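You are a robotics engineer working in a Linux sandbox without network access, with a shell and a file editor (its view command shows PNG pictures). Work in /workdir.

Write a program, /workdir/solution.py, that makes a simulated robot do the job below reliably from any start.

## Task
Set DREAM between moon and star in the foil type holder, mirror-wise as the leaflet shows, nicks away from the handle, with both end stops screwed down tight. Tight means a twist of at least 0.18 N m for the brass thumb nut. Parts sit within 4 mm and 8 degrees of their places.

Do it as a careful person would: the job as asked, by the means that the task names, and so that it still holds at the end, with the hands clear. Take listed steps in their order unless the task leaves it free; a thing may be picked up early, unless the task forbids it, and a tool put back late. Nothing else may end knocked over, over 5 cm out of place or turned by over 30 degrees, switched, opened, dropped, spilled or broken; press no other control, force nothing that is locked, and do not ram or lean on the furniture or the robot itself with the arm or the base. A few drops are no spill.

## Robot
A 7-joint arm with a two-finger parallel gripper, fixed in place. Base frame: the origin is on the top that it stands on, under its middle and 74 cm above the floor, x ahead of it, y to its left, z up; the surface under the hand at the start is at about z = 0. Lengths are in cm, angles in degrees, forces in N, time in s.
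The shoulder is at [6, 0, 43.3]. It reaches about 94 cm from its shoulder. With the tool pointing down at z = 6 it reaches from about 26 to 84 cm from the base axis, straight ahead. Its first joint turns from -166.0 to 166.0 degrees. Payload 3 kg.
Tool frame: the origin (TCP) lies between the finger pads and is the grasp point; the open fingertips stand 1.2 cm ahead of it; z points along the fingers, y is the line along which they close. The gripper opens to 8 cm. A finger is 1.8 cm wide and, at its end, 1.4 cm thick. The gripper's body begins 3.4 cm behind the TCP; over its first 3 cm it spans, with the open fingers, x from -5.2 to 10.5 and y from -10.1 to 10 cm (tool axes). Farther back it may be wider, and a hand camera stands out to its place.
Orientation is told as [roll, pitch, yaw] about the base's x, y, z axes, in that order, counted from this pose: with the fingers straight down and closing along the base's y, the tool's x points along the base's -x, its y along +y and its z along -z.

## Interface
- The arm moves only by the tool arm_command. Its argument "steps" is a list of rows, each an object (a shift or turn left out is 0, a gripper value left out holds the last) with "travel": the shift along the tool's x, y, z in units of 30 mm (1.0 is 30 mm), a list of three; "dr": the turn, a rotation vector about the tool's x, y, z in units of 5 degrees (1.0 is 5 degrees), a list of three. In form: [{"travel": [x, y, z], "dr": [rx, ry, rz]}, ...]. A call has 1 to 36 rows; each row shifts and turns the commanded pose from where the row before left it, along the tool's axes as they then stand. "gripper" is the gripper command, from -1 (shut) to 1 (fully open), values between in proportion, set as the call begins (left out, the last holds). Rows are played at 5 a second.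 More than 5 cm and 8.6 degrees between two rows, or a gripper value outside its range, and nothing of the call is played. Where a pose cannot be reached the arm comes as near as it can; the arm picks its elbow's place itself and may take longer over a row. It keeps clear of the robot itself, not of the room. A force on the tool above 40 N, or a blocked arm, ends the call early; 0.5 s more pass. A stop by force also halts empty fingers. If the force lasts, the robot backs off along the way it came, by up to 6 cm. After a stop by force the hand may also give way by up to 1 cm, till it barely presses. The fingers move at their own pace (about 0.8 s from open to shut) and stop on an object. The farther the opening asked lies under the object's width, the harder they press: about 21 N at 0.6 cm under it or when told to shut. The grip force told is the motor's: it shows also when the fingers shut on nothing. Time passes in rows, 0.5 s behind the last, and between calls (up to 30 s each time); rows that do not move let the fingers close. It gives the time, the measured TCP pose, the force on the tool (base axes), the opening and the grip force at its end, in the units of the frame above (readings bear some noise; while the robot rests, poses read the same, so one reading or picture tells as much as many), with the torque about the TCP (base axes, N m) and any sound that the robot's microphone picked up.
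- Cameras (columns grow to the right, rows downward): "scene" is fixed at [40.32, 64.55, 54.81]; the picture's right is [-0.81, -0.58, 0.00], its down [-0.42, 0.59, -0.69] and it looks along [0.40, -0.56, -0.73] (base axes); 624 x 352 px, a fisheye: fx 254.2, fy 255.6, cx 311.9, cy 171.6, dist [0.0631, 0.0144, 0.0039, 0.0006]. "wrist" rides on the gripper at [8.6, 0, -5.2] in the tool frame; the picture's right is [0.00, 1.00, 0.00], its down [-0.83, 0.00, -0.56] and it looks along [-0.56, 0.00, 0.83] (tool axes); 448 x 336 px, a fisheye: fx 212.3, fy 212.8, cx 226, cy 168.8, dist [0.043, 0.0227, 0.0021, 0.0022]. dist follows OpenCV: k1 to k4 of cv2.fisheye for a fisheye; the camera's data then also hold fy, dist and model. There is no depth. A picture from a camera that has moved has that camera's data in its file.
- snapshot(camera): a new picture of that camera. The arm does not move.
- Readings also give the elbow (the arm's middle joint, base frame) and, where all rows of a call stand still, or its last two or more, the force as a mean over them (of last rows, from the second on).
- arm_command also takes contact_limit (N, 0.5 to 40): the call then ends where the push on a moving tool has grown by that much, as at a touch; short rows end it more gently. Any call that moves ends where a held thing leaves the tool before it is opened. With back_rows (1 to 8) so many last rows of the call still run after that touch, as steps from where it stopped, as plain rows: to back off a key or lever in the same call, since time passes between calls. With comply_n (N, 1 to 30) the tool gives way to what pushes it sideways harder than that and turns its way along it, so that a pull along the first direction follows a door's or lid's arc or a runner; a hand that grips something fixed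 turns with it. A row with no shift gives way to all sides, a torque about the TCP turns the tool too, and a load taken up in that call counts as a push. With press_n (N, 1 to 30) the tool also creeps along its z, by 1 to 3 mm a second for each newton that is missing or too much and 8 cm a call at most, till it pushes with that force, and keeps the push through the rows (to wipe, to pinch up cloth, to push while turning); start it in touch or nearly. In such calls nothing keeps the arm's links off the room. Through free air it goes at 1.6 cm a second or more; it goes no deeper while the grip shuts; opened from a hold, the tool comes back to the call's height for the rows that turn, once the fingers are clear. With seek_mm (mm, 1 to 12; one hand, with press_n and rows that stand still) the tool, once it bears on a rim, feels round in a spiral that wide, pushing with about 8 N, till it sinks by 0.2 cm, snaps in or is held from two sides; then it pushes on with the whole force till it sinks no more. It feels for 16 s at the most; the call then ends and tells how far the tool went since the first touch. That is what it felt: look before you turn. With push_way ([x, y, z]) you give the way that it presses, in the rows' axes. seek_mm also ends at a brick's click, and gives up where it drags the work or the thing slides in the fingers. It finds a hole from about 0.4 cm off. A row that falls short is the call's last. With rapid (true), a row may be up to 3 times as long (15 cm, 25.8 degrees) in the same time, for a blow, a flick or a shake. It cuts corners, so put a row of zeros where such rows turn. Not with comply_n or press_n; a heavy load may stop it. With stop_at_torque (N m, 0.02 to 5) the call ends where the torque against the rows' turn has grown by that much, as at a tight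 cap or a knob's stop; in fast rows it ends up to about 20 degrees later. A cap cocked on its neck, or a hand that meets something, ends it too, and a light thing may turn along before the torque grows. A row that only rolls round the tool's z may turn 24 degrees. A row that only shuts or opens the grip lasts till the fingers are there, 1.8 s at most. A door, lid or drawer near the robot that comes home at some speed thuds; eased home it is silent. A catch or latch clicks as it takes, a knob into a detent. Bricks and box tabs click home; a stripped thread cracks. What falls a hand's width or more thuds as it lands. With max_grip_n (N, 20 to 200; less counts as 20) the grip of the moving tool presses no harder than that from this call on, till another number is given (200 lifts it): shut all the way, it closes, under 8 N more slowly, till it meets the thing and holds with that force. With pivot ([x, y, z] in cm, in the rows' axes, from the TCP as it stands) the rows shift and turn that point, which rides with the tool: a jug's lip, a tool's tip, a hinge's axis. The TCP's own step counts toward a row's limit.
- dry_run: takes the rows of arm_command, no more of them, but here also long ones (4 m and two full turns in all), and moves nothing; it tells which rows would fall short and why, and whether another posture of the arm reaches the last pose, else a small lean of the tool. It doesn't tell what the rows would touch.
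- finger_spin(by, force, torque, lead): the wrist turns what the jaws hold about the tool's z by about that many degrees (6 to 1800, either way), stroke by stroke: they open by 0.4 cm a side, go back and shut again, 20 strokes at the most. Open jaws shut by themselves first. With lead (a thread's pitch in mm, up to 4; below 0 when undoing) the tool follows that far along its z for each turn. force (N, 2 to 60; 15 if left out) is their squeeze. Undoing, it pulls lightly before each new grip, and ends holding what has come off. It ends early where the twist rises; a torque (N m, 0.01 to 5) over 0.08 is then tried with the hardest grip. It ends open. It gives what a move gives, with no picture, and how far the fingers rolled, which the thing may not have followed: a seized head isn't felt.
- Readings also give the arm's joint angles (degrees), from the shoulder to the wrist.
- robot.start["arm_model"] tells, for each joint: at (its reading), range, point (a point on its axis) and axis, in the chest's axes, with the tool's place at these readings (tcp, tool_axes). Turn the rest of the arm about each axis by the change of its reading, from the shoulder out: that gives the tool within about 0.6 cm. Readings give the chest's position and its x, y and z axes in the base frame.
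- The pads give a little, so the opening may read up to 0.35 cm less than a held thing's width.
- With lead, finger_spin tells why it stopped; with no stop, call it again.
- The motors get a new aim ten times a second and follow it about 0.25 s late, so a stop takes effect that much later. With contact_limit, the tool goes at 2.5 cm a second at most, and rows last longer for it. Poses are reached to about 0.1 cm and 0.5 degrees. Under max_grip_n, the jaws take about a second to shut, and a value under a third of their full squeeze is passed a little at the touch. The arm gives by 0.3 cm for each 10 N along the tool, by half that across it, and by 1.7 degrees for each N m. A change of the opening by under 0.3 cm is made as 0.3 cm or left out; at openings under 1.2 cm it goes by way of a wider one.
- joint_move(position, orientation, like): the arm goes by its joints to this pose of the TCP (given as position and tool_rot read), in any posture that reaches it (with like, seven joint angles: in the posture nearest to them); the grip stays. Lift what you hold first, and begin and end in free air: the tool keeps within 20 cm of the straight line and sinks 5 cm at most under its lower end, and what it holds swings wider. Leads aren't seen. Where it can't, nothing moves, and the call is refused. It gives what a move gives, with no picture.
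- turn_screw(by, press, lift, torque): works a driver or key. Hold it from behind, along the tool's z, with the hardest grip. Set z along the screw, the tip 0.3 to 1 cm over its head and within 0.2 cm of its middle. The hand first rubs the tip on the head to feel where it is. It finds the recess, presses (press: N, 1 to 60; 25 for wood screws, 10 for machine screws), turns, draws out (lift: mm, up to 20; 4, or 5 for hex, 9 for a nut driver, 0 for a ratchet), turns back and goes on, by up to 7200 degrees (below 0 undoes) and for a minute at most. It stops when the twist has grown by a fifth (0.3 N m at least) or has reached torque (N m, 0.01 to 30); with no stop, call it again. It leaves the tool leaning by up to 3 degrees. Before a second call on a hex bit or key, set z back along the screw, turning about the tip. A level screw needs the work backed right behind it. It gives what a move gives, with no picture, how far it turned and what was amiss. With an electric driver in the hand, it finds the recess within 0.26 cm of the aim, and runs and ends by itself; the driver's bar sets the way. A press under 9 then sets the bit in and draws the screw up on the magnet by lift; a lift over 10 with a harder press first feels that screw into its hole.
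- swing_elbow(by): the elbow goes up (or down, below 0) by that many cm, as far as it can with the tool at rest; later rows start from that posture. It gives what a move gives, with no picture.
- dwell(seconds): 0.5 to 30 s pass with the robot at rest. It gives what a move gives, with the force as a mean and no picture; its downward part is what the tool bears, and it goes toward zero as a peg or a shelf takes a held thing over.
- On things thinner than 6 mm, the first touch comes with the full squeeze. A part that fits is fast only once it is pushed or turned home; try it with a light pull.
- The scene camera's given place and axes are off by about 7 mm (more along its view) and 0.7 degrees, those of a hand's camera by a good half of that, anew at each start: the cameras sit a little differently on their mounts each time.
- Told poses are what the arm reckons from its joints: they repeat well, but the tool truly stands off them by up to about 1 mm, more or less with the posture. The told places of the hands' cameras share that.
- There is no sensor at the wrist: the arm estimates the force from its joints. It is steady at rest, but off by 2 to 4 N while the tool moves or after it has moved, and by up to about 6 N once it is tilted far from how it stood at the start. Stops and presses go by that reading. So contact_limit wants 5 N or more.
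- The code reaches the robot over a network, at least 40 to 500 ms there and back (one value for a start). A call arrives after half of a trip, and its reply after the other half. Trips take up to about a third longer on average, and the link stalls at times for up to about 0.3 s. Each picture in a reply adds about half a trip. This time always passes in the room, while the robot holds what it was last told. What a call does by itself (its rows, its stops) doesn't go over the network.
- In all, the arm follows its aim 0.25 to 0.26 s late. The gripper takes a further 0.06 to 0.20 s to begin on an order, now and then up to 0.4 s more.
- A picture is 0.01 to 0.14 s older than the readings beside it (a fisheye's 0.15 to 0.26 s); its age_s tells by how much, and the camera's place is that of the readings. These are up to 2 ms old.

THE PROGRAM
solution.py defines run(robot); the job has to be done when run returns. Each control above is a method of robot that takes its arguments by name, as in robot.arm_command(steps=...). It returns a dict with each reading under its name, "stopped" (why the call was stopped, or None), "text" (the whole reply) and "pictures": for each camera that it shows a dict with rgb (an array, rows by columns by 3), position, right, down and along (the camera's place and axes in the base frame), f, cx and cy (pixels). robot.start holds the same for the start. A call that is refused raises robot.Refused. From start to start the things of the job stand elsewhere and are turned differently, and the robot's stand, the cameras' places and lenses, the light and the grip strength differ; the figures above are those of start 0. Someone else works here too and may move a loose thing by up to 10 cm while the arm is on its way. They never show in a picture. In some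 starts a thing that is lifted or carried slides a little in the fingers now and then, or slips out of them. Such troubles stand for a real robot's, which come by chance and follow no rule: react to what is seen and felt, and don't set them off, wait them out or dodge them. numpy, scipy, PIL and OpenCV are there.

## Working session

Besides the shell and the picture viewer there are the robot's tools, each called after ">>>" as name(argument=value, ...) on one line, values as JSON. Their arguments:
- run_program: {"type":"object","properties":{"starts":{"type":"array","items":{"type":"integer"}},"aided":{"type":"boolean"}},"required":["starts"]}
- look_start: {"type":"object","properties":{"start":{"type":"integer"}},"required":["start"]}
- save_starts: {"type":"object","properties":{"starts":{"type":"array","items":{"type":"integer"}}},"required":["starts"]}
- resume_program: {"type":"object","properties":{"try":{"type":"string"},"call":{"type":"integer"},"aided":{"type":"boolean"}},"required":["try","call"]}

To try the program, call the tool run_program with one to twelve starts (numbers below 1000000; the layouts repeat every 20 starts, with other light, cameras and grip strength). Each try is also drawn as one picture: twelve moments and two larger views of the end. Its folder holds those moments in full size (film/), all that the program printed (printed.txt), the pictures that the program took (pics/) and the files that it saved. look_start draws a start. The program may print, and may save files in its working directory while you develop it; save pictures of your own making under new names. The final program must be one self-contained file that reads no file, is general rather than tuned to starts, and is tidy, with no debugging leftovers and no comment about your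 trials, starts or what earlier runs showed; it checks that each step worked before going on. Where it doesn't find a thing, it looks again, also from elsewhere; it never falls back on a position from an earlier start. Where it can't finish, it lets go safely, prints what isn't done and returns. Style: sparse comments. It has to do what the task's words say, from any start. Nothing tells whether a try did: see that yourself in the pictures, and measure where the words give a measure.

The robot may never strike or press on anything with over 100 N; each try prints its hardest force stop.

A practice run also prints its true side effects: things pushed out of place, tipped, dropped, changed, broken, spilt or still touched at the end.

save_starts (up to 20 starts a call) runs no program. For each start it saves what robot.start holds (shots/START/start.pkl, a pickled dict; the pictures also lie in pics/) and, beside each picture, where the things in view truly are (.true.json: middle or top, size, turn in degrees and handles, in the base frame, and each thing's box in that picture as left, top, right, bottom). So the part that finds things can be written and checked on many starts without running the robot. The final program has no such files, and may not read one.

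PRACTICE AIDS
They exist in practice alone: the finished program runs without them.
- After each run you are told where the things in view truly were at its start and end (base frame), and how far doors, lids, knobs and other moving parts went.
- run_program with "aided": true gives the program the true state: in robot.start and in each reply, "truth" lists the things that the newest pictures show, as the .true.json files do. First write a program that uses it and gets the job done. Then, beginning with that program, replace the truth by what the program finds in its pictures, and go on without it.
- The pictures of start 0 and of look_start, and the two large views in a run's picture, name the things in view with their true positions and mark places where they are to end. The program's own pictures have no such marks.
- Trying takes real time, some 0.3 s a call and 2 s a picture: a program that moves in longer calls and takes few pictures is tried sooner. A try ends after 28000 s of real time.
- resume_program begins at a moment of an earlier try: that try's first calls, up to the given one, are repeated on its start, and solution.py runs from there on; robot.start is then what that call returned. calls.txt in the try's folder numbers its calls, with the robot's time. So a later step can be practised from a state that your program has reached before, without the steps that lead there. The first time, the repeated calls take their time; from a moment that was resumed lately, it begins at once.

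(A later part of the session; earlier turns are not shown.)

```bash
cd /workdir && cat src/d_arm.py
```

```text
# ---------------------------------------------------------------- moving the arm

def polar(T):
    """Bearing, radius and height about the shoulder, wrist roll, and the lean about two level axes."""
    d = T[:3, 3] - SHOULDER
    bearing = wrap(heading(d), POLE_BEARING - 360)
    R = turn(Z * -bearing) @ T[:3, :3]
    lean = unit(np.cross(-Z, R[:, 2])) * angle(-Z, R[:, 2])
    roll = wrap(-heading((turn(-lean) @ R @ TOOL_DOWN)[:, 0]), -225)
    return np.array([bearing, np.hypot(*d[:2]), T[2, 3], roll, lean[0], lean[1]])


def from_polar(s):
    swing = turn(Z * s[0])
    place = SHOULDER * (1, 1, 0) + swing[:, 0] * s[1] + Z * s[2]
    return pose(place, swing @ turn((s[4], s[5], 0)) @ turn(Z * -s[3]) @ TOOL_DOWN)


def strain(T):
    """0 where the arm reaches a pose with ease, 1 and more at the end of its reach."""
    axis = T[:3, 2]
    flange = T[:3, 3] - 20.7 * axis - SHOULDER
    wrist = flange - 8.8 * unit(flange - axis * (flange @ axis))
    span = norm(wrist)
    if not 20 < span < 71.8:
        return 2.0
    slope = np.degrees(np.arcsin(-wrist[2] / span) + np.arccos((span ** 2 + 476) / (78.56 * span))) + 12.1
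    bend = 90 - slope - np.degrees(np.arctan2(axis @ unit(wrist * (1, 1, 0)), -axis[2]))
    roll = abs(polar(T)[3] + 45)
    return max(0, (span - 66) / 5.2, (26 - span) / 5, (-bend - 15) / 18, (roll - 125) / 33)


def glide(states):
    """Poses along straight lines between polar states."""
    path = []
    for a, b in zip(states, states[1:]):
        d = b - a
        length = norm([np.radians(d[0]) * max(a[1], b[1]), d[1], d[2]])
        n = int(np.ceil(max(length / 3.0, (abs(d[0] - d[3]) + norm(d[4:])) / 7.5, 1e-3)))
        path += [from_polar(a + d * (i + 1) / n) for i in range(n)]
    return path


def row(A, B):
    step = inv(A) @ B
    return {"travel": (step[:3, 3] / 3).tolist(), "dr": (turn_of(step[:3, :3]) / 5).tolist()}


def aloft(T):
    state = polar(T)
    return from_polar(np.r_[state[0], np.clip(state[1], 45, 48), 19, state[3], state[4:] / 2])


class Joints:
    def __init__(self, start):
        model = start["arm_model"]
        chest = pose(start["chest position"], np.transpose(start["chest axes"]))
        self.at, (self.low, self.high) = np.array(model["at"]), np.transpose(model["range"])
        self.points, self.axes = apply(chest, model["point"]), unit(model["axis"] @ chest[:3, :3].T)
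        self.tool = chest @ pose(model["tcp"], np.transpose(model["tool_axes"]))

    def chain(self, angles):
        """The tool's pose, and a point and the direction of each joint's axis."""
        T, points, axes = np.eye(4), [], []
        for point, axis, change in zip(self.points, self.axes, angles - self.at):
            points.append(apply(T, point))
            axes.append(T[:3, :3] @ axis)
            T = T @ pose(point, turn(axis * change)) @ pose(-point)
        return T @ self.tool, np.array(points), np.array(axes)

    def solve(self, goal, angles):
        for _ in range(40):
            T, points, axes = self.chain(angles)
            error = offset(goal, T)
            if norm(error) < 0.05:
                break
            J = np.c_[np.radians(np.cross(axes, T[:3, 3] - points)), axes]
            step = J @ np.linalg.solve(J.T @ J + 1e-3 * np.eye(6), error)
            angles = np.clip(angles + step / max(1, np.abs(step).max() / 25), self.low + 2, self.high - 2)
        return angles

    def best_posture(self, goal):
        """The joint angles for a pose that keep best clear of the joints' ends and of the pole."""
        def cost(angles):
            T, points, axes = self.chain(angles)
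            forearm = np.linspace(points[3], points[5], 5)
            pole = norm((np.vstack([forearm, forearm + 8 * axes[5]]) - POLE)[:, :2], axis=1).min()
            ends = np.maximum(25 - np.minimum(angles - self.low, self.high - angles), 0)
            return 20 * norm(offset(goal, T)) + norm(ends) / 3 + max(16 - pole, 0) + abs(angles[2]) / 30 + abs(angles[4]) / 60

        bearing, roll = polar(goal)[[0, 3]]
        seeds = [(bearing - lag, 35, lag, 130, twist, 20, roll - twist) for lag in (-40, -20, 0, 20, 40) for twist in (-70, 0, 70)]
        return min((self.solve(goal, np.clip(seed, self.low, self.high)) for seed in seeds), key=cost)


class Arm:
    def __init__(self, robot):
        self.robot, self.joints = robot, Joints(robot.start)
        self.aim, self.dropped, self.cramped = None, False, False
        self.note(robot.start, True)

    def note(self, reply, new_aim=False):
        self.reply = reply
        R = Rotation.from_euler("xyz", reply["tool_rot"], degrees=True).as_matrix() @ TOOL_DOWN
        self.T = pose(reply["position"], R)
        self.opening = reply["gripper_width"]
        self.force = np.array(reply.get("mean force", reply["contact_force"]))
        self.stopped = reply["stopped"]
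        self.dropped |= "left the tool" in (self.stopped or "")
        self.cramped |= "robot's body" in (self.stopped or "") or "another posture" in reply["text"]
        self.astray = not new_aim and bool((np.array(apart(self.aim, self.T)) > (0.6, 2.5)).any())
        if new_aim or self.stopped or self.astray:
            self.aim = self.T
        return reply

    def follow(self, path, step=4.5, twist=8.0, rest=0, **options):
        """Goes through the poses; False where it was stopped or fell short."""
        rows, at = [], self.aim
        for goal in path:
            far, wide = apart(at, goal)
            n = max(1, int(np.ceil(max(far / step, wide / twist))))
            for T in [between(at, goal, (k + 1) / n) for k in range(n)]:
                rows.append((row(at, T), T))
                at = T
        rows += [({}, at)] * rest
        for i in range(0, len(rows), 36):
            chunk = rows[i:i + 36]
            reply = self.robot.arm_command(steps=[r for r, _ in chunk], **options)
            self.aim = chunk[-1][1]
            self.note(reply)
            LOG('  mv', len(chunk), chunk[-1][1][:3, 3], self.T[:3, 3] - chunk[-1][1][:3, 3], reply['tool_rot'], 'F', self.force, 'w', self.opening, options, (self.stopped or '')[:70], 'ASTRAY' * self.astray, {k: v for k, v in EXTRA(reply).items() if not k.startswith('stop')})  #D
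            if self.stopped or self.astray:
                return False
        return True

    def move(self, T, **options):
        return self.follow([T], **options)

    def back_off(self, T, rest=0):
        """Draws the hand back, going on where a passing force has stopped it."""
        if not any(self.move(T, step=step, rest=rest) for step in (1.5, 0.5, 0.5)) and self.stopped:
            raise Trouble(f"the hand does not come free: {self.stopped}")

    def drop_offset(self):
        """In free air: forgets an offset between aim and tool that a load or a stop has left."""
        if (np.array(apart(self.aim, self.T)) > (0.14, 0.7)).any():
            self.aim = self.T

    def settle(self, T):
        """Goes to a pose in free air and corrects the aim until it is met; False where something is in the way."""
        if not self.move(T, rest=1, contact_limit=9):
            return False
        for _ in range(3):
            far, wide = apart(self.T, T)
            if far < 0.035 and wide < 0.5:
                break
            fix = turn(turn_of(T[:3, :3] @ self.T[:3, :3].T) * (0.7 if wide > 0.4 else 0))
            if not self.move(pose(self.aim[:3, 3] + (T - self.T)[:3, 3] * 0.8, fix @ self.aim[:3, :3]), rest=1, contact_limit=9):
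                return False
        return True

    def grip(self, opening, rest=1):
        self.follow([], rest=rest, gripper=float(np.clip(opening / 4 - 1, -1, 1)))
        self.dropped = False

    def hindrance(self, path):
        """Why the arm could not go through the poses; empty if it can."""
        path = path[::-1][::len(path) // 36 + 1][::-1]
        try:
            reply = self.robot.dry_run(steps=[row(A, B) for A, B in zip([self.aim] + path, path)])
        except self.robot.Refused:
            return "refused"
        short = str(reply.get("would fall short") or "")
        if short: LOG('  dry', len(path), path[-1][:3, 3], short[:12], short[short.find('('):][:150])  #D
        return short

    def body(self, load):
        return np.vstack([HAND_POINTS, finger_points(self.opening)[::3]] + ([] if load is None else [load]))

    def routes(self, start, goal, solids, load=None):
        """Ways round the robot that keep the hand and its load off the solids, shortest first."""
        body = self.body(load)
        ends = [(T, clearance(apply(T, body), solids) - 0.15) for T in (start, goal)]
        a, b = polar(start), polar(goal)
        weight = np.array([0.7, 1, 1.5, 0.12, 0.2, 0.2])
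        rng = np.random.default_rng(0)
        ways = [[a, b]]
        for _ in range(160):
            height = max(a[2], b[2]) + rng.choice([0, 0, 2, 5, 10, 22])
            vias = []
            for share in np.sort(rng.choice([0, 0, 0.15, 0.5, 0.85, 1, 1], rng.integers(1, 4))):
                via = a + (b - a) * share
                via[1] += (rng.uniform(33, 46) - via[1]) * rng.choice([0, 0.5, 1])
                via[2] = min(height, 42)
                via[3] = a[3] + (b[3] - a[3]) * rng.choice([share, share, 0, 1])
                via[4:] *= rng.choice([0, 1, 1])
                vias.append(via)
            ways.append([a, *vias, b])
        ways.sort(key=lambda w: norm(np.diff(w, axis=0) * weight, axis=1).sum() + len(w))

        def free(T):
            need = min([1.5] + [room + 0.15 * norm(T[:3, 3] - E[:3, 3]) for E, room in ends])
            return strain(T) < 1.15 and clearance(apply(T, body), solids, 1.6) >= need

        for way in ways:
            path = glide(way)
            if all(free(path[i]) for i in rng.permutation(len(path))):
                yield path

    def go_by_rows(self, goal, solids, load, onward=()):
        reasons = ""
        for path in itertools.islice(self.routes(self.aim, goal, solids, load), 0, 12, 4):
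            if not (reason := self.hindrance(path + list(onward))):
                if self.follow(path, rest=2):
                    self.drop_offset()
                    return True
                if self.stopped:
                    raise Trouble(f"the arm {self.stopped}")
                self.cramped = True
                return False
            reasons += reason
        self.cramped = "at its end" in reasons or "another posture" in reasons
        return False

    def go_by_joints(self, angles):
        T = self.joints.chain(angles)[0]
        turns = Rotation.from_matrix(T[:3, :3] @ TOOL_DOWN).as_euler("xyz", degrees=True)
        try:
            self.note(self.robot.joint_move(position=T[:3, 3].tolist(), orientation=turns.tolist(), like=angles.tolist()), True)
        except self.robot.Refused as e:  #D
            LOG('  refused', e); return False  #D
        except self.robot.Refused:
            return False
        LOG('  now', np.array(self.reply['joint angles']).round(), offset(self.T, T), self.stopped)  #D
        return not self.stopped

    def unwind(self, goal, last, solids, load):
        """Goes up, and there by the joints into the posture that suits the goal and the last pose after it."""
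        angles, above = self.joints.best_posture(last), aloft(goal)
        if apart(self.joints.chain(angles)[0], last)[0] > 0.2:
            return False
        for T in [goal] + glide([polar(goal), polar(above)]):
            angles = self.joints.solve(T, angles)
        if not self.go_by_rows(aloft(self.T), solids, load):
            self.go_by_rows(shifted(self.T, Z * 8), solids, load)
        sweep = np.linspace(self.reply["joint angles"], angles, 29)
        LOG('POSTURE', sweep[0].round(), angles.round())  #D
        if min(clearance(apply(self.joints.chain(a)[0], self.body(load)), solids, 5) for a in sweep) < 3:
            return False
        return self.go_by_joints(angles) or all(self.go_by_joints(a) for a in sweep[7::7])

    def travel(self, goal, solids, load=None, onward=()):
        """Goes to goal by a free way from which the onward poses can be reached; False if there is none."""
        arrived = not self.cramped and self.go_by_rows(goal, solids, load, onward)
        if not arrived and self.cramped:
            self.unwind(goal, [goal, *onward][-1], solids, load)
            arrived = self.go_by_rows(goal, solids, load, onward)
            self.cramped = False
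        return arrived
```

```bash
cd /workdir && sed -n 1,400p src/g_job.py
```

```text
# ---------------------------------------------------------------- looking with the hand camera

SHOWN = np.array([0.5, 0.5, 0.1, 0.1, 0.1, 5])


class Looker:
    def __init__(self, robot):
        self.robot, self.arm, self.scene = robot, Arm(robot), Scene()
        self.held = self.grasp = None
        self.missed = []

    def room(self, *without):
        beyond = [box((-150, 150), (12, 80), (0, 30)).moved(t.T) for t in self.scene.all("leaflet")]
        return STAND + [TABLE] + beyond + self.scene.solids(self.held, *without)

    def snap(self):
        picture = self.robot.snapshot(camera="wrist")["pictures"]["wrist"]
        view = View(picture, self.arm.T, self.arm.opening, self.scene.lens)
        view.scene = {t: t.solids for t in self.scene.things if t is not self.held}
        if self.held:
            view.load = self.held.solids_at(view.tool @ inv(self.grasp.T))
        if self.scene.holder:
            self.scene.mark_odd(view)
        return view

    def go(self, T, onward=()):
        load = apply(inv(self.grasp.T), self.held.shape.skin) if self.held else None
        return self.arm.travel(T, self.room(), load, onward)

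    def look_at(self, target, distance, earlier=(), slope=15):
        solids, tries = self.room(), 0
        screens = STAND + [s for t in self.scene.all("leaflet") for s in t.solids]
        for T in viewpoints(target, distance, self.arm.T, earlier, slope):
            eye = (T @ MOUNT)[:3, 3]
            if tries < 6 and not any(s.hides(eye, target[None], 0.8)[0] for s in screens) \
                    and clearance(apply(T, np.vstack([HAND_POINTS, finger_points(8)])), solids) > 1.8:
                if self.go(T):
                    return self.snap()
                tries += 1
        return None

    def looks(self, target, distance, count=2):
        views = []
        for _ in range(count):
            view = self.look_at(target, distance, views)
            views += [view] if view else []
        return views

    def pair_of_views(self):
        """A view from here and, where there is room, one from straight above the point under the fingers."""
        here, views = self.arm.aim, [self.snap()]
        for back in (7, 4):
            aside = shifted(here, -back * unit(here[:3, 0] * (1, 1, 0)) + Z * 0.5)
            if hand_room(aside, self.arm.opening, self.room()) > 0.6 and not self.arm.hindrance([aside, here]):
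                self.arm.move(aside, rest=2)
                views.append(self.snap())
                self.arm.move(here)
                break
        return views

    def survey(self):
        arm = self.arm
        if not self.held:
            arm.grip(8)
        if not self.scene.things:
            arm.move(shifted(arm.T, Z * max(38 - arm.T[2, 3], 0)))
        solids = self.room() if self.scene.things else STAND + [box((-200, 200), (-200, 200), (0, 30))]
        inner = [(b, 34, 38, roll, 0) for b, roll in ((0, 0), (30, 0), (60, 0), (90, 0), (112, -25))]
        outer = [(b, 55, 35, 0, 18) for b in (105, 75, 45, 25, 8)]
        views = []
        for *state, lean in inner + outer:
            if arm.travel(from_polar(np.r_[state, 0, 0]) @ pose(R=turn(Y * lean)), solids):
                views.append(self.snap())
        if not views:
            raise Trouble("the arm cannot look round")
        self.scene.take_in(views)

    def look_round(self, place):
        if views := self.looks(np.r_[place[:2], 1.0], 28):
            self.scene.take_in(views)

    def look_for_stop(self, near):
        scene = self.scene
        for place in sorted(apply(scene.holder.T, [(x, 0, FLOOR) for x in (-9, 0, 9)]), key=lambda p: norm(p - near)):
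            if len(scene.all("stop")) < 2 and len(views := self.looks(place, 19, 3)) > 1:
                scene.find_stop_on_holder(views)

    def inspect(self, part):
        earlier = [v for v in part.views if norm(v.eye - part.place) < 27]
        view = self.look_at(part.place, 14 if earlier else 17, earlier, 42 if earlier else 18)
        part.looks += 1 if view else 3
        for other in self.scene.things[:] if view else []:
            if norm(view.eye - other.place) < 27 and view.sees(other.place[None] + Z)[0]:
                other.views.append(view)
                if other.kind in ("brass", "black"):
                    self.scene.identify(other)

    def inspect_all(self):
        while unknown := [p for p in self.scene.all("brass", "black") if p.looks < 5]:
            bearing = polar(self.arm.T)[0]
            self.inspect(min(unknown, key=lambda p: abs(polar(p.T)[0] - bearing)))

    def get_bearings(self):
        scene = self.scene
        if not scene.holder:
            self.survey()
        if not scene.holder:
            raise Trouble("the holder is not to be seen")
        for board in scene.all("board"):
            P = apply(board.T, lattice(10, 10, 2).reshape(-1, 3) + Z * 2)
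            steep = [v.sees(P) & (unit(v.eye - P)[:, 2] > 0.65) for v in board.views]
            if np.any(steep, 0).mean() < 0.8:
                self.look_round(board.place)
        self.inspect_all()
        scene.holder.views += self.looks(scene.holder.place, 19)
        known = [t for t in scene.things if t.kind not in ("brass", "black", "leaflet")]
        for view in {v for t in known for v in t.views}:
            view.scene = {t: t.solids for t in scene.things}
        adjust(scene.lens, known)
        LOG('mount', offset(scene.lens.fix, np.eye(4)), self.arm.reply['time_s'])  #D
        for t in scene.things: LOG('  thing', t.kind, t.T)  #D

    def find(self, kind, near):
        """The loose part of that kind that lies nearest; looks round first if one has gone missing or none is known."""
        scene, missed, self.missed = self.scene, self.missed, []
        searches = [lambda place=place: self.look_round(place) for place in missed] or [lambda: None]
        searches += [self.survey] + [lambda t=t: self.look_round(t.place) for t in scene.all("holder", "board")]
        if kind == "stop":
            fell_there = missed and scene.holder.solids[0].distance(missed[0] * (1, 1, 0)) < 7
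            searches.insert(0 if fell_there else len(searches), lambda: self.look_for_stop([*missed, near][0]))
        for search in searches:
            search()
            self.inspect_all()
            loose = [p for p in scene.all(kind) if p.seat is None]
            if loose and (not missed or kind in FACES or len(scene.all(kind)) > 1):
                break
        spares_known = all(scene.all(k) for k in FACES if k not in LINE)
        loose = loose or [p for p in scene.all("lump") if spares_known or norm(p.place - scene.holder.place) < 15]
        if not loose:
            raise Trouble(f"the {kind} is not to be found")
        return min(loose, key=lambda p: norm(p.place - near))

    def lose(self, part, why):
        if part in self.scene.things:
            self.scene.things.remove(part)
        self.missed = [part.place, *self.missed[:1]]
        return Trouble(f"the {part.kind} {why}")

    def measure_holder(self, views):
        """Measures the holder as the arm sees it in its present posture; False if it is not where it was."""
        scene, holder = self.scene, self.scene.holder
        level = flat(*holder.place[:2], 0, heading(holder.T[:3, 0]))
        T, found = fit(holder.shape, holder.T, views, SHOWN, (8, 5, 3, 2, 2), scene.solids(holder, self.held), level)
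        LOG('  holder', found, offset(T, holder.T), T)  #D
        if found < 0.35 or apart(T, holder.T)[0] > 0.7:
            return False
        scene.put(holder, T)
        return True

    def view_holder(self):
        """Two fresh views of the holder, which is searched for if it has moved."""
        for search in (lambda: None, lambda: self.look_round(self.scene.holder.place), self.survey):
            search()
            views = self.looks(self.scene.holder.place + Z * FLOOR, 19)
            if self.measure_holder(views):
                return views
        raise Trouble("the holder is not to be found")


# ---------------------------------------------------------------- taking up and setting down

class Handler(Looker):
    def __init__(self, robot):
        super().__init__(robot)
        self.misread = np.eye(4)

    def fits_seat(self, part, grasp, seat, margin=-0.1):
        """Whether the part can be put on its seat with this grasp."""
        if seat is None or grasp.skew or grasp.down[2] > -0.5 or abs(grasp.lean) > (0 if part.kind == "nut" else 28):
            return False
        if part.kind == "nut":
            return grasp.T[2, 3] < 1.4 and angle(grasp.T[:3, 2], -Z) < 6
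        tool = self.scene.holder.T @ seat @ grasp.T
        neighbours = [s for p in self.scene.seated for s in p.solids]
        return (abs(grasp.closing[1]) > 0.5 and strain(tool) < 0.9 - margin
                and all(hand_room(shifted(tool, Z * up), grasp.width + 0.8, self.room(part)) > margin for up in (0, 2, 4))
                and clearance(apply(tool, finger_points(grasp.width - 1.2)), neighbours) > -0.3)

    def plans(self, part, seat, *without):
        """Grasps with their opening and way in; those that bring the part nearest to its seat come first."""
        solids, options = self.room(part, *without), []
        for grasp in grasps(part):
            tool = part.T @ grasp.T
            room = hand_room(tool, grasp.width + 0.8, solids) if strain(tool) < 1 else 0
            for rest, release in itertools.islice(rests(part.kind, grasp), int(room > 0.1)):
                direct = self.fits_seat(part, grasp, seat, 0.17)
                cost = grasp.cost + strain(tool) + effort(self.arm.T, tool) / 3 + 12 * max(0.3 - room, 0)
                if direct and part.kind == "stop":
                    cost -= 0.7 * grasp.T[0, 0]
                grasp.gains = direct or rest[2, 2] > part.T[2, 2] + 0.5
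                cost += apart(pose(R=rest), release)[1] / 4 + 4 * (not direct) + 20 * (1 - rest[2, 2])
                options.append((cost, grasp))
        for _, grasp in sorted(options, key=lambda o: o[0]):
            way = way_in(part, part.T, grasp, solids, 0.25) or way_in(part, part.T, grasp, solids, 0.1)
            if way:
                yield grasp, *way

    def take(self, part, seat=None):
        arm = self.arm
        for grasp, opening, way in itertools.islice(self.plans(part, seat), 14):
            tool = part.T @ grasp.T
            if self.go(shifted(tool, way * HOVER), [tool]):
                break
        else:
            if seat is not None:
                self.clear_round(part)
            raise self.lose(part, "is out of the hand's reach")
        LOG('take', part.kind, part.T, 'close', grasp.closing, 'lean', grasp.lean, grasp.T[:3, 3], opening)  #D
        arm.grip(opening)
        before = part.T
        views = self.pair_of_views() if self.fits_seat(part, grasp, seat) else [self.snap()]
        if views[0].sees(apply(part.T, part.shape.skin)).mean() < 0.7:
            hover = arm.aim
            views = self.looks(part.place, 17) or views
            if not self.go(hover, [tool]):
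                raise Trouble(f"the {part.kind} is out of the hand's reach")
        if part.kind != "lump" and not self.scene.confirm(part, views, SHOWN * (1, 1, len(views) - 0.7, 1, 1, 1)):
            raise self.lose(part, "is no longer where it was")
        if part.kind == "nut":
            part.T = part.T @ flat(0, 0, 0, heading(part.T[:3, :3].T @ before[:3, 0]))
        tool = part.T @ grasp.T
        if apart(before, part.T)[0] > 0.8 or hand_room(tool, opening, self.room(part)) < -0.1:
            raise Trouble(f"the {part.kind} has shifted")
        if not arm.follow([shifted(tool, way * 3), tool], contact_limit=9):
            arm.move(shifted(tool, way * HOVER))
            raise self.lose(part, "could not be reached")
        arm.grip(0, rest=2)
        at = inv(part.T) @ arm.T
        grasp.T = pose(at[:3, 3] + grasp.closing * (grasp.closing @ (grasp.T - at)[:3, 3]), grasp.T[:3, :3])
        least, most = (1.4, opening - 0.3) if grasp.skew else (grasp.width - 0.5, grasp.width + 0.3)
        if not least < arm.opening < most:
            arm.grip(opening)
            arm.move(shifted(tool, way * HOVER))
            raise self.lose(part, "is not between the fingers")
        self.held, self.grasp, self.misread = part, grasp, np.eye(4)
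        LOG('  grip', arm.opening, arm.reply['grip_force'])  #D
        seen = self.seen_grasp(self.snap())
        if seen is not None and (np.array(apart(inv(seen), inv(grasp.T))) < (0.45, 4 if grasp.skew else 10)).all():
            self.misread = grasp.T @ inv(seen)
        if not arm.follow([shifted(arm.aim, Z * 0.25), shifted(tool, way * HOVER)], step=1.5):
            raise Trouble(f"the {part.kind} did not come up")

    def clear_round(self, part):
        """Sets aside a neighbour that is still to be fitted and keeps the hand from the part."""
        for other in sorted(self.movable(), key=lambda p: norm(p.place - part.place)):
            if other is not part and norm(other.place - part.place) < 12 and next(self.plans(other, None), None) \
                    and next(self.plans(part, None, other), None):
                self.take(other)
                return self.set_down()

    def movable(self):
        return [p for p in self.scene.all(*LINE, "nut", "stop") if p.seat is None]

    def riders(self):
        return [p for p in self.scene.parts if self.scene.holder.solids[0].distance(np.r_[p.place[:2], 0.4]) < 0]

    def seen_grasp(self, view):
        """The grasp as the view shows it, or None if the part is not to be made out."""
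        frame = np.kron(np.eye(2), view.tool[:3, :3])
        prior = frame / np.square((0.6, 0.05, 0.6, 1, 12, 20 if self.grasp.skew else 1)) @ frame.T
        before, view = view.tool @ inv(self.grasp.T) @ self.misread, copy.copy(view)
        view.load = []
        T, found = max((fit(self.held.shape, before, [view], prior, reach) for reach in ((4, 3, 2, 2), (14, 10, 7, 4, 3, 2))),
                       key=lambda result: result[1])
        LOG('  hold', found, offset(inv(view.tool) @ T @ inv(self.misread), inv(self.grasp.T)))  #D
        return self.misread @ inv(T) @ view.tool if found > 0.35 else None

    def check_hold(self, view):
        """Takes note of any slide of the part in the fingers; False if it cannot be measured."""
        seen = self.seen_grasp(view)
        noise = (0.15, 4) if self.held.kind in FACES else (0.1, 1.5)
        if seen is not None and (np.array(apart(inv(seen), inv(self.grasp.T))) > noise).any():
            self.grasp.T = seen
        return seen is not None

    def let_go(self, way=Z, play=0.9):
        arm, part = self.arm, self.held
        part.T = arm.T @ inv(self.grasp.T)
        arm.grip(min(self.grasp.width + play, 8))
        self.held = None
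        arm.back_off(shifted(arm.aim, way * HOVER), rest=2)

    def free_spots(self, taken=()):
        """Roomy places on the bench, inside the ring of things that are known to stand on it."""
        holder = self.scene.holder
        P = apply(holder.T, lattice(36, 26, 2).reshape(-1, 3)) * (1, 1, 0)
        standing = np.vstack([STAND[1].surface(20)] + [apply(t.T, t.shape.skin) for t in self.scene.things])
        ring = cv2.convexHull(np.float32(standing[standing[:, 2] < 1, :2]))
        inside = np.array([cv2.pointPolygonTest(ring, (x, y), True) for x, y, _ in P])
        room = np.min([s.distance(P + Z * z) for s in [*self.room(), *taken] if s is not TABLE for z in (0.5, 8)], 0)
        radius = norm((P - SHOULDER)[:, :2], axis=1)
        merit = (np.minimum(room, 12) + np.minimum(inside, 5) - 0.15 * norm(P - holder.place, axis=1)
                 - 0.5 * np.maximum(np.abs(radius - 47) - 9, 0))
        merit[(room < 5) | (inside < 2)] = -np.inf
        for _ in range(3):
            if np.isfinite(merit.max()):
                spot = P[merit.argmax()]
                merit[norm(P - spot, axis=1) < 9] = -np.inf
                yield spot

    def landings(self, part, grasp, seat, taken):
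        """Ways to set a grasped part on the bench: its pose at the release and at rest, the opening and the way out."""
        solids, options, idle = self.room(part), [], []
        for (rest, release), (rank, spot), yaw in itertools.product(
                rests(part.kind, grasp), enumerate(self.free_spots(taken)), range(0, 360, 20)):
            T = flat(*spot, yaw) @ release
            tool = T @ grasp.T
            cost = 9 * (1 - rest[2, 2]) + rank + effort(self.arm.T, tool) + 2 * strain(tool) + abs(polar(tool)[4]) / 40
            options.append((cost, T, resting(part.kind, *spot[:2], turn(Z * yaw) @ rest, 0)))
        for _, T, lying in sorted(options, key=lambda o: o[0]):
            if way := way_in(part, T, grasp, solids, 0.1):
                onward = itertools.islice(self.plans(Thing(part.kind, lying), seat, part), 1)
                if seat is None or len(idle) > 15 or any(plan[0].gains for plan in onward):
                    yield T, lying, *way
                else:
                    idle.append((T, lying, *way))
        yield from idle

    def set_down(self, seat=None, taken=()):
        """Puts the held part on a free spot, as upright as the grasp allows, to take it anew."""
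        arm, part, grasp = self.arm, self.held, self.grasp
        for T, lying, opening, way in itertools.islice(self.landings(part, grasp, seat, taken), 10):
            if self.go(shifted(T @ grasp.T, way * HOVER), [T @ grasp.T]):
                break
        else:
            raise Trouble(f"there is no place to set the {part.kind} down")
        LOG('set down', T)  #D
        tool = T @ grasp.T
        self.check_hold(self.snap())
        T = tool @ inv(grasp.T)
        tool = resting(part.kind, *T[:2, 3], T[:3, :3], 0.03) @ grasp.T
        arm.move(shifted(tool, way * 1.5))
        arm.move(tool, step=0.3, contact_limit=7)
        self.let_go(way, opening - grasp.width)
        part.T, part.slack = pose(np.r_[part.place[:2], lying[2, 3]], lying[:3, :3]), FLAT
        if grasp.skew or not self.scene.confirm(part, [self.snap()], FLAT):
            self.lose(part, "has to be looked at anew")

    def drag_holder(self, goal):
        """Slides the holder over the bench in short hops, held by its block with part of its weight taken."""
        arm, holder = self.arm, self.scene.holder
        solids = self.room(holder, *self.riders())
        holds = [flat(x, 0, 2.5, yaw) @ pose(R=TOOL_DOWN) for x in (2, -2, 4.5, -4.5) for yaw in (0, 180)]
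        for hold in sorted(holds, key=lambda G: abs(G[0, 3]) + effort(arm.T, holder.T @ G) - apart(holder.T @ G, goal @ G)[0]):
            path = [between(holder.T, goal, share) @ hold for share in np.linspace(0, 1, 6)]
            if all(hand_room(T, 6.2, solids) > 0.3 and strain(T) < 0.9 for T in path) and self.go(shifted(path[0], Z * HOVER), path):
                break
        else:
            return False
        LOG('drag', holder.T, goal)  #D
        arm.grip(6.2)
        if self.measure_holder([self.snap()]) and arm.move(shifted(holder.T @ hold, Z * HOVER)) \
                and arm.move(holder.T @ hold, contact_limit=9):
            arm.grip(0)
            hops = int(max(np.divide(apart(holder.T, goal), (6.5, 25)))) + 1 if abs(arm.opening - 5) < 0.5 else 0
            for share in np.linspace(0, 1, hops + 1)[1:]:
                T = between(holder.T, goal, share) @ hold
                if not arm.follow([shifted(arm.aim, Z * 0.45)] * 2 + [shifted(T, Z * 0.45)] * 2 + [T], step=0.25, twist=1):
                    break
            H = arm.T @ inv(hold)
            arm.grip(6.4)
            guesses = [flat(*H[:2, 3], 0, heading(H[:3, 0]) + lag) for lag in range(-16, 17, 4)]
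            self.scene.put(holder, guesses[4])
            arm.back_off(shifted(arm.aim, Z * (HOVER + 1)), rest=2)
            view = self.snap()
            self.scene.put(holder, max((fit(holder.shape, T, [view], reach=(10, 7, 4, 2)) for T in guesses), key=lambda r: r[1])[0])
        else:
            arm.back_off(shifted(arm.aim, Z * (HOVER + 1)))
        self.view_holder()
        return True


# ---------------------------------------------------------------- the job

TIGHT = 0.33
ROUND_STUD = [(0, 0)] + [(r * np.cos(a), r * np.sin(a)) for r in (0.12, 0.22) for a in np.radians((0, 180, 60, 240, 120, 300))]


def leaflet_steps():
    """Kinds and seats in the leaflet's order. Both ends of the line are packed to their stops; the R gets the slack."""
    ends = [flat(0, 0, 0, yaw) for yaw in (0, 180)]
    steps = [("stop", end @ flat(STUD_X - HOLE_X, 0, PLATE_TOP + 1.3)) for end in ends]
    steps += [("nut", end @ flat(STUD_X, 0, PLATE_TOP + FOOT + 1.05)) for end in ends[::-1]]
    middle = 0.0
    for side, kinds in ((-1, LINE[:4]), (1, LINE[:4:-1])):
        edge = LINE_END
        for kind in kinds:
            edge -= FACES[kind][0] + 0.03
            steps.append((kind, flat(side * (edge + FACES[kind][0] / 2), 0, FLOOR + 1)))
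        middle += side * edge / 2
```

```bash
cd /workdir && sed -n 400,770p src/g_job.py
```

```text
        middle += side * edge / 2
    return steps + [("R", flat(middle, 0, FLOOR + 1))]


class Job(Handler):
    def __init__(self, robot):
        super().__init__(robot)
        self.steps = leaflet_steps()
        self.fitted = {}
        self.home = None

    # ---- the holder's place

    def move_holder(self, goals):
        """Slides the holder to the first of the goals that it has a free way to."""
        holder, loose = self.scene.holder, self.movable()
        rim = holder.shape.skin[::9]
        fixed = [s for s in self.room(holder, *loose, *self.riders()) if s is not TABLE]
        need = min(1.0, clearance(apply(holder.T, rim), fixed) - 0.2)
        for goal in goals:
            stations = [between(holder.T, goal, share) for share in np.linspace(1, 0.1, 7)]
            if all(clearance(apply(H, rim), fixed, 1.0) >= need for H in stations):
                for part in loose:
                    if any(clearance(apply(H, rim), part.solids, 1.0) < 0.7 for H in stations):
                        self.take(part)
                        self.set_down(taken=[s for H in stations for s in holder.solids_at(H)])
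                if self.home is None:
                    self.home = holder.T
                if self.drag_holder(goal):
                    return
        raise Trouble("the holder cannot be slid to where the hand has room")

    def working_places(self):
        holder = self.scene.holder
        solids = self.room(holder, *self.scene.parts)
        rim, loose = holder.shape.skin[::9], [s for p in self.movable() for s in p.solids]
        moves = itertools.product(np.arange(-15, 15.1, 1.5), np.arange(-15, 15.1, 1.5), range(-40, 41, 10))
        goals = [holder.T @ flat(x, y, 0, yaw) for x, y, yaw in moves]

        def cost(H):
            far, wide = apart(holder.T, H)
            behind = max(heading(p - SHOULDER) for p in apply(H, [X * STUD_X, X * -STUD_X])) - 100
            return far + wide / 4 + max(behind, 0) / 3 + 4 * (clearance(apply(H, rim), loose, 1.0) < 0.7)

        return (H for H in sorted(goals, key=cost) if workable(H, solids, 0.8))

    def make_room(self):
        """Slides the holder away from the robot's stand where that leaves the hand no room."""
        holder = self.scene.holder
        for _ in range(5):
            if workable(holder.T, self.room(holder, *self.scene.parts), -0.4 if self.fitted else 0):
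                return
            self.move_holder(self.working_places())

    def put_holder_back(self):
        holder, middle = self.scene.holder, pose(Y * 3.9)
        for _ in range(5):
            if self.home is None or (np.array(apart(holder.T @ middle, self.home @ middle)) < (3.5, 15)).all():
                return
            self.move_holder([between(holder.T, self.home, share) for share in (1, 0.9, 0.8, 0.7, 0.6, 0.5)])
        raise Trouble("the holder does not slide back")

    # ---- fitting the parts

    def bring_over(self, seat):
        """Carries the held part over its seat and measures both there; gives the views, or None if the grasp will not do."""
        tool = self.scene.holder.T @ seat @ self.grasp.T
        if not self.go(shifted(tool, Z * 3.8), [tool]):
            return None
        views = self.pair_of_views()
        self.require_hold()
        if not self.measure_holder(views):
            self.view_holder()
            raise Trouble("the holder has moved")
        return views if self.check_hold(views[-1]) and self.fits_seat(self.held, self.grasp, seat) else None

    def slipped(self):
        return self.arm.dropped or self.arm.opening < min(1.0, self.grasp.width / 2)

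    def require_hold(self):
        if self.slipped():
            raise Trouble(f"the {self.held.kind} slipped out of the fingers")

    def lower(self, seat, height, trials, push=6):
        """Lowers the held part from a height to its seat, trying shifts in turn where it is held up."""
        arm, H = self.arm, self.scene.holder.T
        for x, y in trials:
            tool = H @ shifted(seat, (x, y, 0.05)) @ self.grasp.T
            over = shifted(tool, Z * height)
            if not arm.settle(over):
                break
            arm.move(shifted(arm.aim, Z * -height), step=0.25, contact_limit=push)
            self.require_hold()
            if arm.T[2, 3] < tool[2, 3] + 0.2 + height / 12:
                return True
            LOG('BLOCKED', x, y, offset(arm.T, tool))  #D
            arm.move(shifted(arm.aim, Z * (over[2, 3] + 0.3 - arm.aim[2, 3])), rest=2)
            self.require_hold()
            if not self.check_hold(self.snap()):
                break
        arm.move(shifted(arm.aim, Z * 1.5))
        return False

    def set_stop(self, part, seat):
        """Threads the stop on its stud, then draws it outward so that it passes the end of the block."""
        arm = self.arm
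        if not (self.bring_over(seat) and self.lower(shifted(seat, Z * (FLOOR - PLATE_TOP + 0.15)), 0.95, ROUND_STUD)):
            return False
        down, outward = shifted(arm.aim, Z * (PLATE_TOP - FLOOR - 0.15)), (self.scene.holder.T @ seat)[:3, 0]
        down[2, 3] = (self.scene.holder.T @ seat @ self.grasp.T)[2, 3] + 0.05
        for draw in (0.08, 0.17, 0, 0.26):
            arm.move(shifted(down, outward * draw + Z * 1.6))
            arm.move(shifted(down, outward * draw), step=0.25, contact_limit=12)
            if arm.T[2, 3] < down[2, 3] + 0.4:
                self.let_go()
                self.press_stop(part, seat)
                return True
            LOG('BLOCKED', draw, 0, offset(arm.T, down))  #D
        arm.move(shifted(down, Z * HOVER), step=1)
        return False

    def upright_at(self, place, part):
        """The upright tool at a place, rolled as little as its room there allows."""
        roll = np.clip(polar(self.arm.T)[3], *roll_range(place, self.room(part)))
        return from_polar(np.r_[polar(pose(place, TOOL_DOWN))[:3], roll, 0, 0])

    def press_stop(self, part, seat):
        """Presses the foot down on both sides of the stud, where it may have canted."""
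        arm = self.arm
        tool = self.upright_at(apply(self.scene.holder.T @ seat, (HOLE_X, 0, FOOT - 0.1)), part)
        if self.go(shifted(tool, Z * HOVER), [tool]):
            arm.grip(1.4)
            arm.move(shifted(tool, Z * 2.5))
            arm.move(shifted(tool, Z * -0.1), step=0.3, contact_limit=20)
            LOG('  press', offset(arm.T, tool), arm.force)  #D
            arm.move(shifted(arm.T, Z * 0.3), step=0.3)
            arm.grip(3)
            arm.back_off(shifted(tool, Z * HOVER))
            arm.grip(4)

    def set_type(self, part, seat):
        arm, scene = self.arm, self.scene
        if not (views := self.bring_over(seat)):
            return False
        x, half = seat[0, 3], FACES[part.kind][0] / 2
        low, high, beside = -LINE_END + half, LINE_END - half, []
        for other in [p for p in self.fitted.values() if p.kind in FACES]:
            if abs(other.seat[0, 3] - x) < 3:
                beside.append(other)
                if scene.confirm(other, views, SHOWN):
                    other.seat = inv(scene.holder.T) @ other.T
            at, reach = other.seat[0, 3], half + FACES[other.kind][0] / 2
            low, high = (max(low, at + reach), high) if at < x else (low, min(high, at - reach))
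        play = min(0.6, (high - low) / 2)
        entry = min(max(x, low + play), high - play)
        LOG('  slot', low, high, entry)  #D
        trials = [(0, 0), (0.15, 0), (-0.15, 0), (0, 0.2), (0, -0.2), (0.3, 0), (-0.3, 0)]
        if not self.lower(shifted(seat, X * (entry - x)), 2.6, trials, 12):
            for other in beside if play < 0.1 else []:
                self.unseat(other)
            return False
        if part.kind != "R":
            way = x + 0.05 * np.sign(x) - (inv(scene.holder.T) @ arm.T @ inv(self.grasp.T))[0, 3]
            arm.move(shifted(arm.aim, scene.holder.T[:3, 0] * way), step=0.15, rest=1, contact_limit=16)
        self.require_hold()
        self.let_go()
        return True

    def stroke(self, axis, span, pace, **options):
        """Turns the hand with the thread about a stud; gives whether the twist stopped it."""
        start = inv(axis) @ self.arm.aim
        turns = np.linspace(0, span, int(np.ceil(abs(span) / pace)) + 1)[1:]
        self.arm.follow([axis @ flat(0, 0, -a / 360 * PITCH, -a) @ start for a in turns], **options)
        return "torque" in (self.arm.stopped or "")

    def set_nut(self, part, seat):
        arm, holder = self.arm, self.scene.holder
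        low, high = roll_range(apply(holder.T @ seat, Z * 0.75), self.room())
        seat = seat @ flat(0, 0, 0, polar(holder.T @ seat @ self.grasp.T)[3] - (3 * low + high) / 4)
        if not (self.bring_over(seat) and self.lower(shifted(seat, Z * (THREAD - 0.1)), 1.1, ROUND_STUD)):
            return False
        self.stroke(pose((arm.aim @ inv(self.grasp.T))[:3, 3]), 0.7 * (high - low), 7.5, stop_at_torque=TIGHT)
        part.T, self.held = arm.T @ inv(self.grasp.T), None
        self.screw_down(part, seat)
        return True

    def nut_height(self, part, axis, expected):
        """How far above its seat the nut is seen on the stud."""
        view = self.snap()
        T, found = max((fit(part.shape, shifted(axis, Z * z), [view], (0.06, 0.06, 0.3, 0.5, 0.5, 1), (4, 3, 2))
                        for z in expected + np.arange(-0.4, 0.5, 0.2)), key=lambda result: result[1])
        LOG('  nut', found, offset(T, axis), axis[:3, 3])  #D
        return T[2, 3] - axis[2, 3] if found > 0.3 else expected

    def screw_down(self, part, seat):
        """Runs a nut down its stud stroke by stroke, until it is seen on its seat and slow strokes meet the full twist."""
        arm = self.arm
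        axis = pose(np.r_[part.place[:2], (self.scene.holder.T @ seat)[2, 3]])
        low, high = roll_range(apply(axis, Z * 0.75), self.room(part))
        height, to_go = part.place[2] - axis[2, 3], 360 * TURNS
        stops, felt, tight = 0, True, False

        def upright(z, roll):
            return from_polar(np.r_[polar(axis @ pose(R=TOOL_DOWN))[:2], z, roll, 0, 0])

        def follow_stud():
            across = arm.T[:3, 1] * (1, 1, 0)
            axis[:3, 3] += 0.7 * across * (across @ (arm.T - axis)[:3, 3])

        for _ in range(int(2 * to_go / max(high - low, 60)) + 24):
            arm.grip(3.6)
            z, roll = polar(arm.aim)[2:4]
            start = max(low, min(roll, high - 60)) if stops else low
            arm.follow([upright(z, r) for r in np.linspace(roll, start, int(abs(roll - start) / 7.9) + 2)[1:]], rest=2)
            arm.drop_offset()
            height = max(self.nut_height(part, axis, height), 0)
            # The twist reading is noisy: short of the thread's end it takes more stops in a row to be believed.
            if tight := height < 0.35 and stops > (5 if to_go > 0 else 2):
                break
            arm.move(upright(axis[2, 3] + height + 0.8, start))
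            arm.grip(0)
            if not (felt := 2.2 < arm.opening < 2.9):
                break
            follow_stud()
            # Well past the thread's end the fingers are slipping: ask only for what their grip can give.
            twist = TIGHT if to_go > -90 else float(np.clip(0.0095 * arm.reply["grip_force"], 0.2, TIGHT))
            if stops > 2 and height >= 0.35:
                self.stroke(axis, low - start, 7.5)
                stops = 0
            elif stops:
                stops = stops + 1 if self.stroke(axis, min(45, high - start), 2, stop_at_torque=twist) else 0
            else:
                stops = int(self.stroke(axis, high - start, 7.5, stop_at_torque=0.85 * twist))
            LOG('  stroke', stops, polar(arm.T)[3] - start, twist, arm.reply['torque'][2], to_go)  #D
            follow_stud()
            turned = polar(arm.T)[3] - start
            height, to_go = height - turned / 360 * PITCH, to_go - turned
        arm.grip(3.6)
        part.T = shifted(axis, Z * max(height, 0))
        arm.back_off(shifted(arm.aim, Z * HOVER), rest=2)
        if not felt:
            raise self.lose(part, "is not on its stud")
        if not tight:
            raise Trouble("the nut does not come tight")

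    def go_on_screwing(self, part, seat):
        arm = self.arm
        tool = self.upright_at(np.r_[(self.scene.holder.T @ seat)[:2, 3], part.place[2] + 0.8], part)
        if not self.go(shifted(tool, Z * HOVER), [tool]):
            raise Trouble("the nut is out of the hand's reach")
        arm.grip(3.8)
        if not arm.move(tool, contact_limit=9):
            arm.move(shifted(tool, Z * HOVER))
            raise self.lose(part, "could not be reached")
        self.screw_down(part, seat)

    def unseat(self, part):
        part.seat = None
        self.fitted = {step: p for step, p in self.fitted.items() if p is not part}

    def sits(self, part, seat, views, within):
        """Whether the views show the part on its seat; a part that they do not show is forgotten."""
        if not self.scene.confirm(part, views, SHOWN):
            self.lose(part, "is not on its seat")
            return False
        error = offset(inv(self.scene.holder.T) @ part.T, seat)
        LOG('SITS', part.kind, error, self.arm.reply['time_s'])  #D
        return norm(error[:2]) < within and abs(error[2]) < 0.3 and norm(error[3:]) < 6

    def fit_part(self, step):
        kind, seat = self.steps[step]
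        if not self.held:
            self.make_room()
        part = self.held or self.find(kind, (self.scene.holder.T @ seat)[:3, 3])
        above = offset(part.T, self.scene.holder.T @ seat)[:3]
        if not self.held and part.kind == "nut" and norm(above[:2]) < 0.5 and above[2] < THREAD + 0.3:
            self.go_on_screwing(part, seat)
        else:
            if not self.held:
                self.take(part, seat)
            setter = {"stop": self.set_stop, "nut": self.set_nut}.get(kind, self.set_type)
            if part.slack is LOOSE or not (self.fits_seat(part, self.grasp, seat) and setter(part, seat)):
                return self.set_down(seat)
        views = self.pair_of_views()
        if not self.measure_holder(views):
            views = self.view_holder()
        part.T = self.scene.holder.T @ seat
        LOG(*(['SITS nut'] if kind == 'nut' else ['  -']))  #D
        if kind == "nut" or self.sits(part, seat, views, 0.38):
            part.seat = inv(self.scene.holder.T) @ part.T
            self.fitted[step] = part

    def check_line(self):
        views = self.view_holder()
        for step, part in list(self.fitted.items()):
            if part.kind in FACES and not self.sits(part, self.steps[step][1], views, 0.35):
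                self.unseat(part)
        return not self.left()

    def left(self):
        return [step for step in range(len(self.steps)) if step not in self.fitted]

    def recover(self):
        """After a failed step: gives up a part that is no longer in the fingers."""
        arm = self.arm
        if self.held:
            arm.follow([], rest=3)
            if self.slipped():
                part, self.held = self.held, None
                part.T = arm.T
                self.lose(part, "slipped out")
                arm.grip(3.6)
                arm.move(shifted(arm.T, Z * max(10 - arm.T[2, 3], 0)), step=1.5)

    def persist(self, action, tries, done=None):
        """Repeats an action until it goes through, or until done() where that is given."""
        reason = "it did not work"
        for _ in range(tries):
            try:
                action()
                if done is None or done():
                    return
            except (Trouble, self.robot.Refused) as trouble:
                LOG('TROUBLE', trouble)  #D
                reason = trouble
                self.recover()
        raise Trouble(reason)

    def work(self):
        self.persist(self.get_bearings, 4)
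        for _ in range(3 * len(self.steps)):
            if self.left():
                step = self.left()[0]
                self.persist(lambda: self.fit_part(step), 18, lambda: self.left()[:1] != [step] and not self.held)
                continue
            self.persist(self.check_line, 3)
            if not self.left():
                before = self.scene.holder.T
                self.persist(self.put_holder_back, 3)
                if self.scene.holder.T is before:
                    return
        raise Trouble("the type does not stay in its places")

    def withdraw(self):
        """Sets down whatever is still in the fingers and lifts the hand clear."""
        arm = self.arm
        if self.held:
            try:
                self.set_down()
            except Exception:
                self.recover()
        if self.held:
            arm.move(shifted(arm.T, Z * -arm.T[2, 3]), step=1.0, contact_limit=7)
            self.let_go()
        arm.move(shifted(arm.T, Z * max(16 - arm.T[2, 3], 0)), contact_limit=15)


def run(robot):
    robot = Spy(robot)  #D
    job = Job(robot)
    try:
        job.work()
    except Exception as trouble:
        LOG('END', __import__('traceback').format_exc()[-600:])  #D
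        left = ", ".join(job.steps[step][0] for step in job.left()) or "the last check and the holder's return"
        print(f"Not done: {left} ({trouble}).")
    job.withdraw()
```

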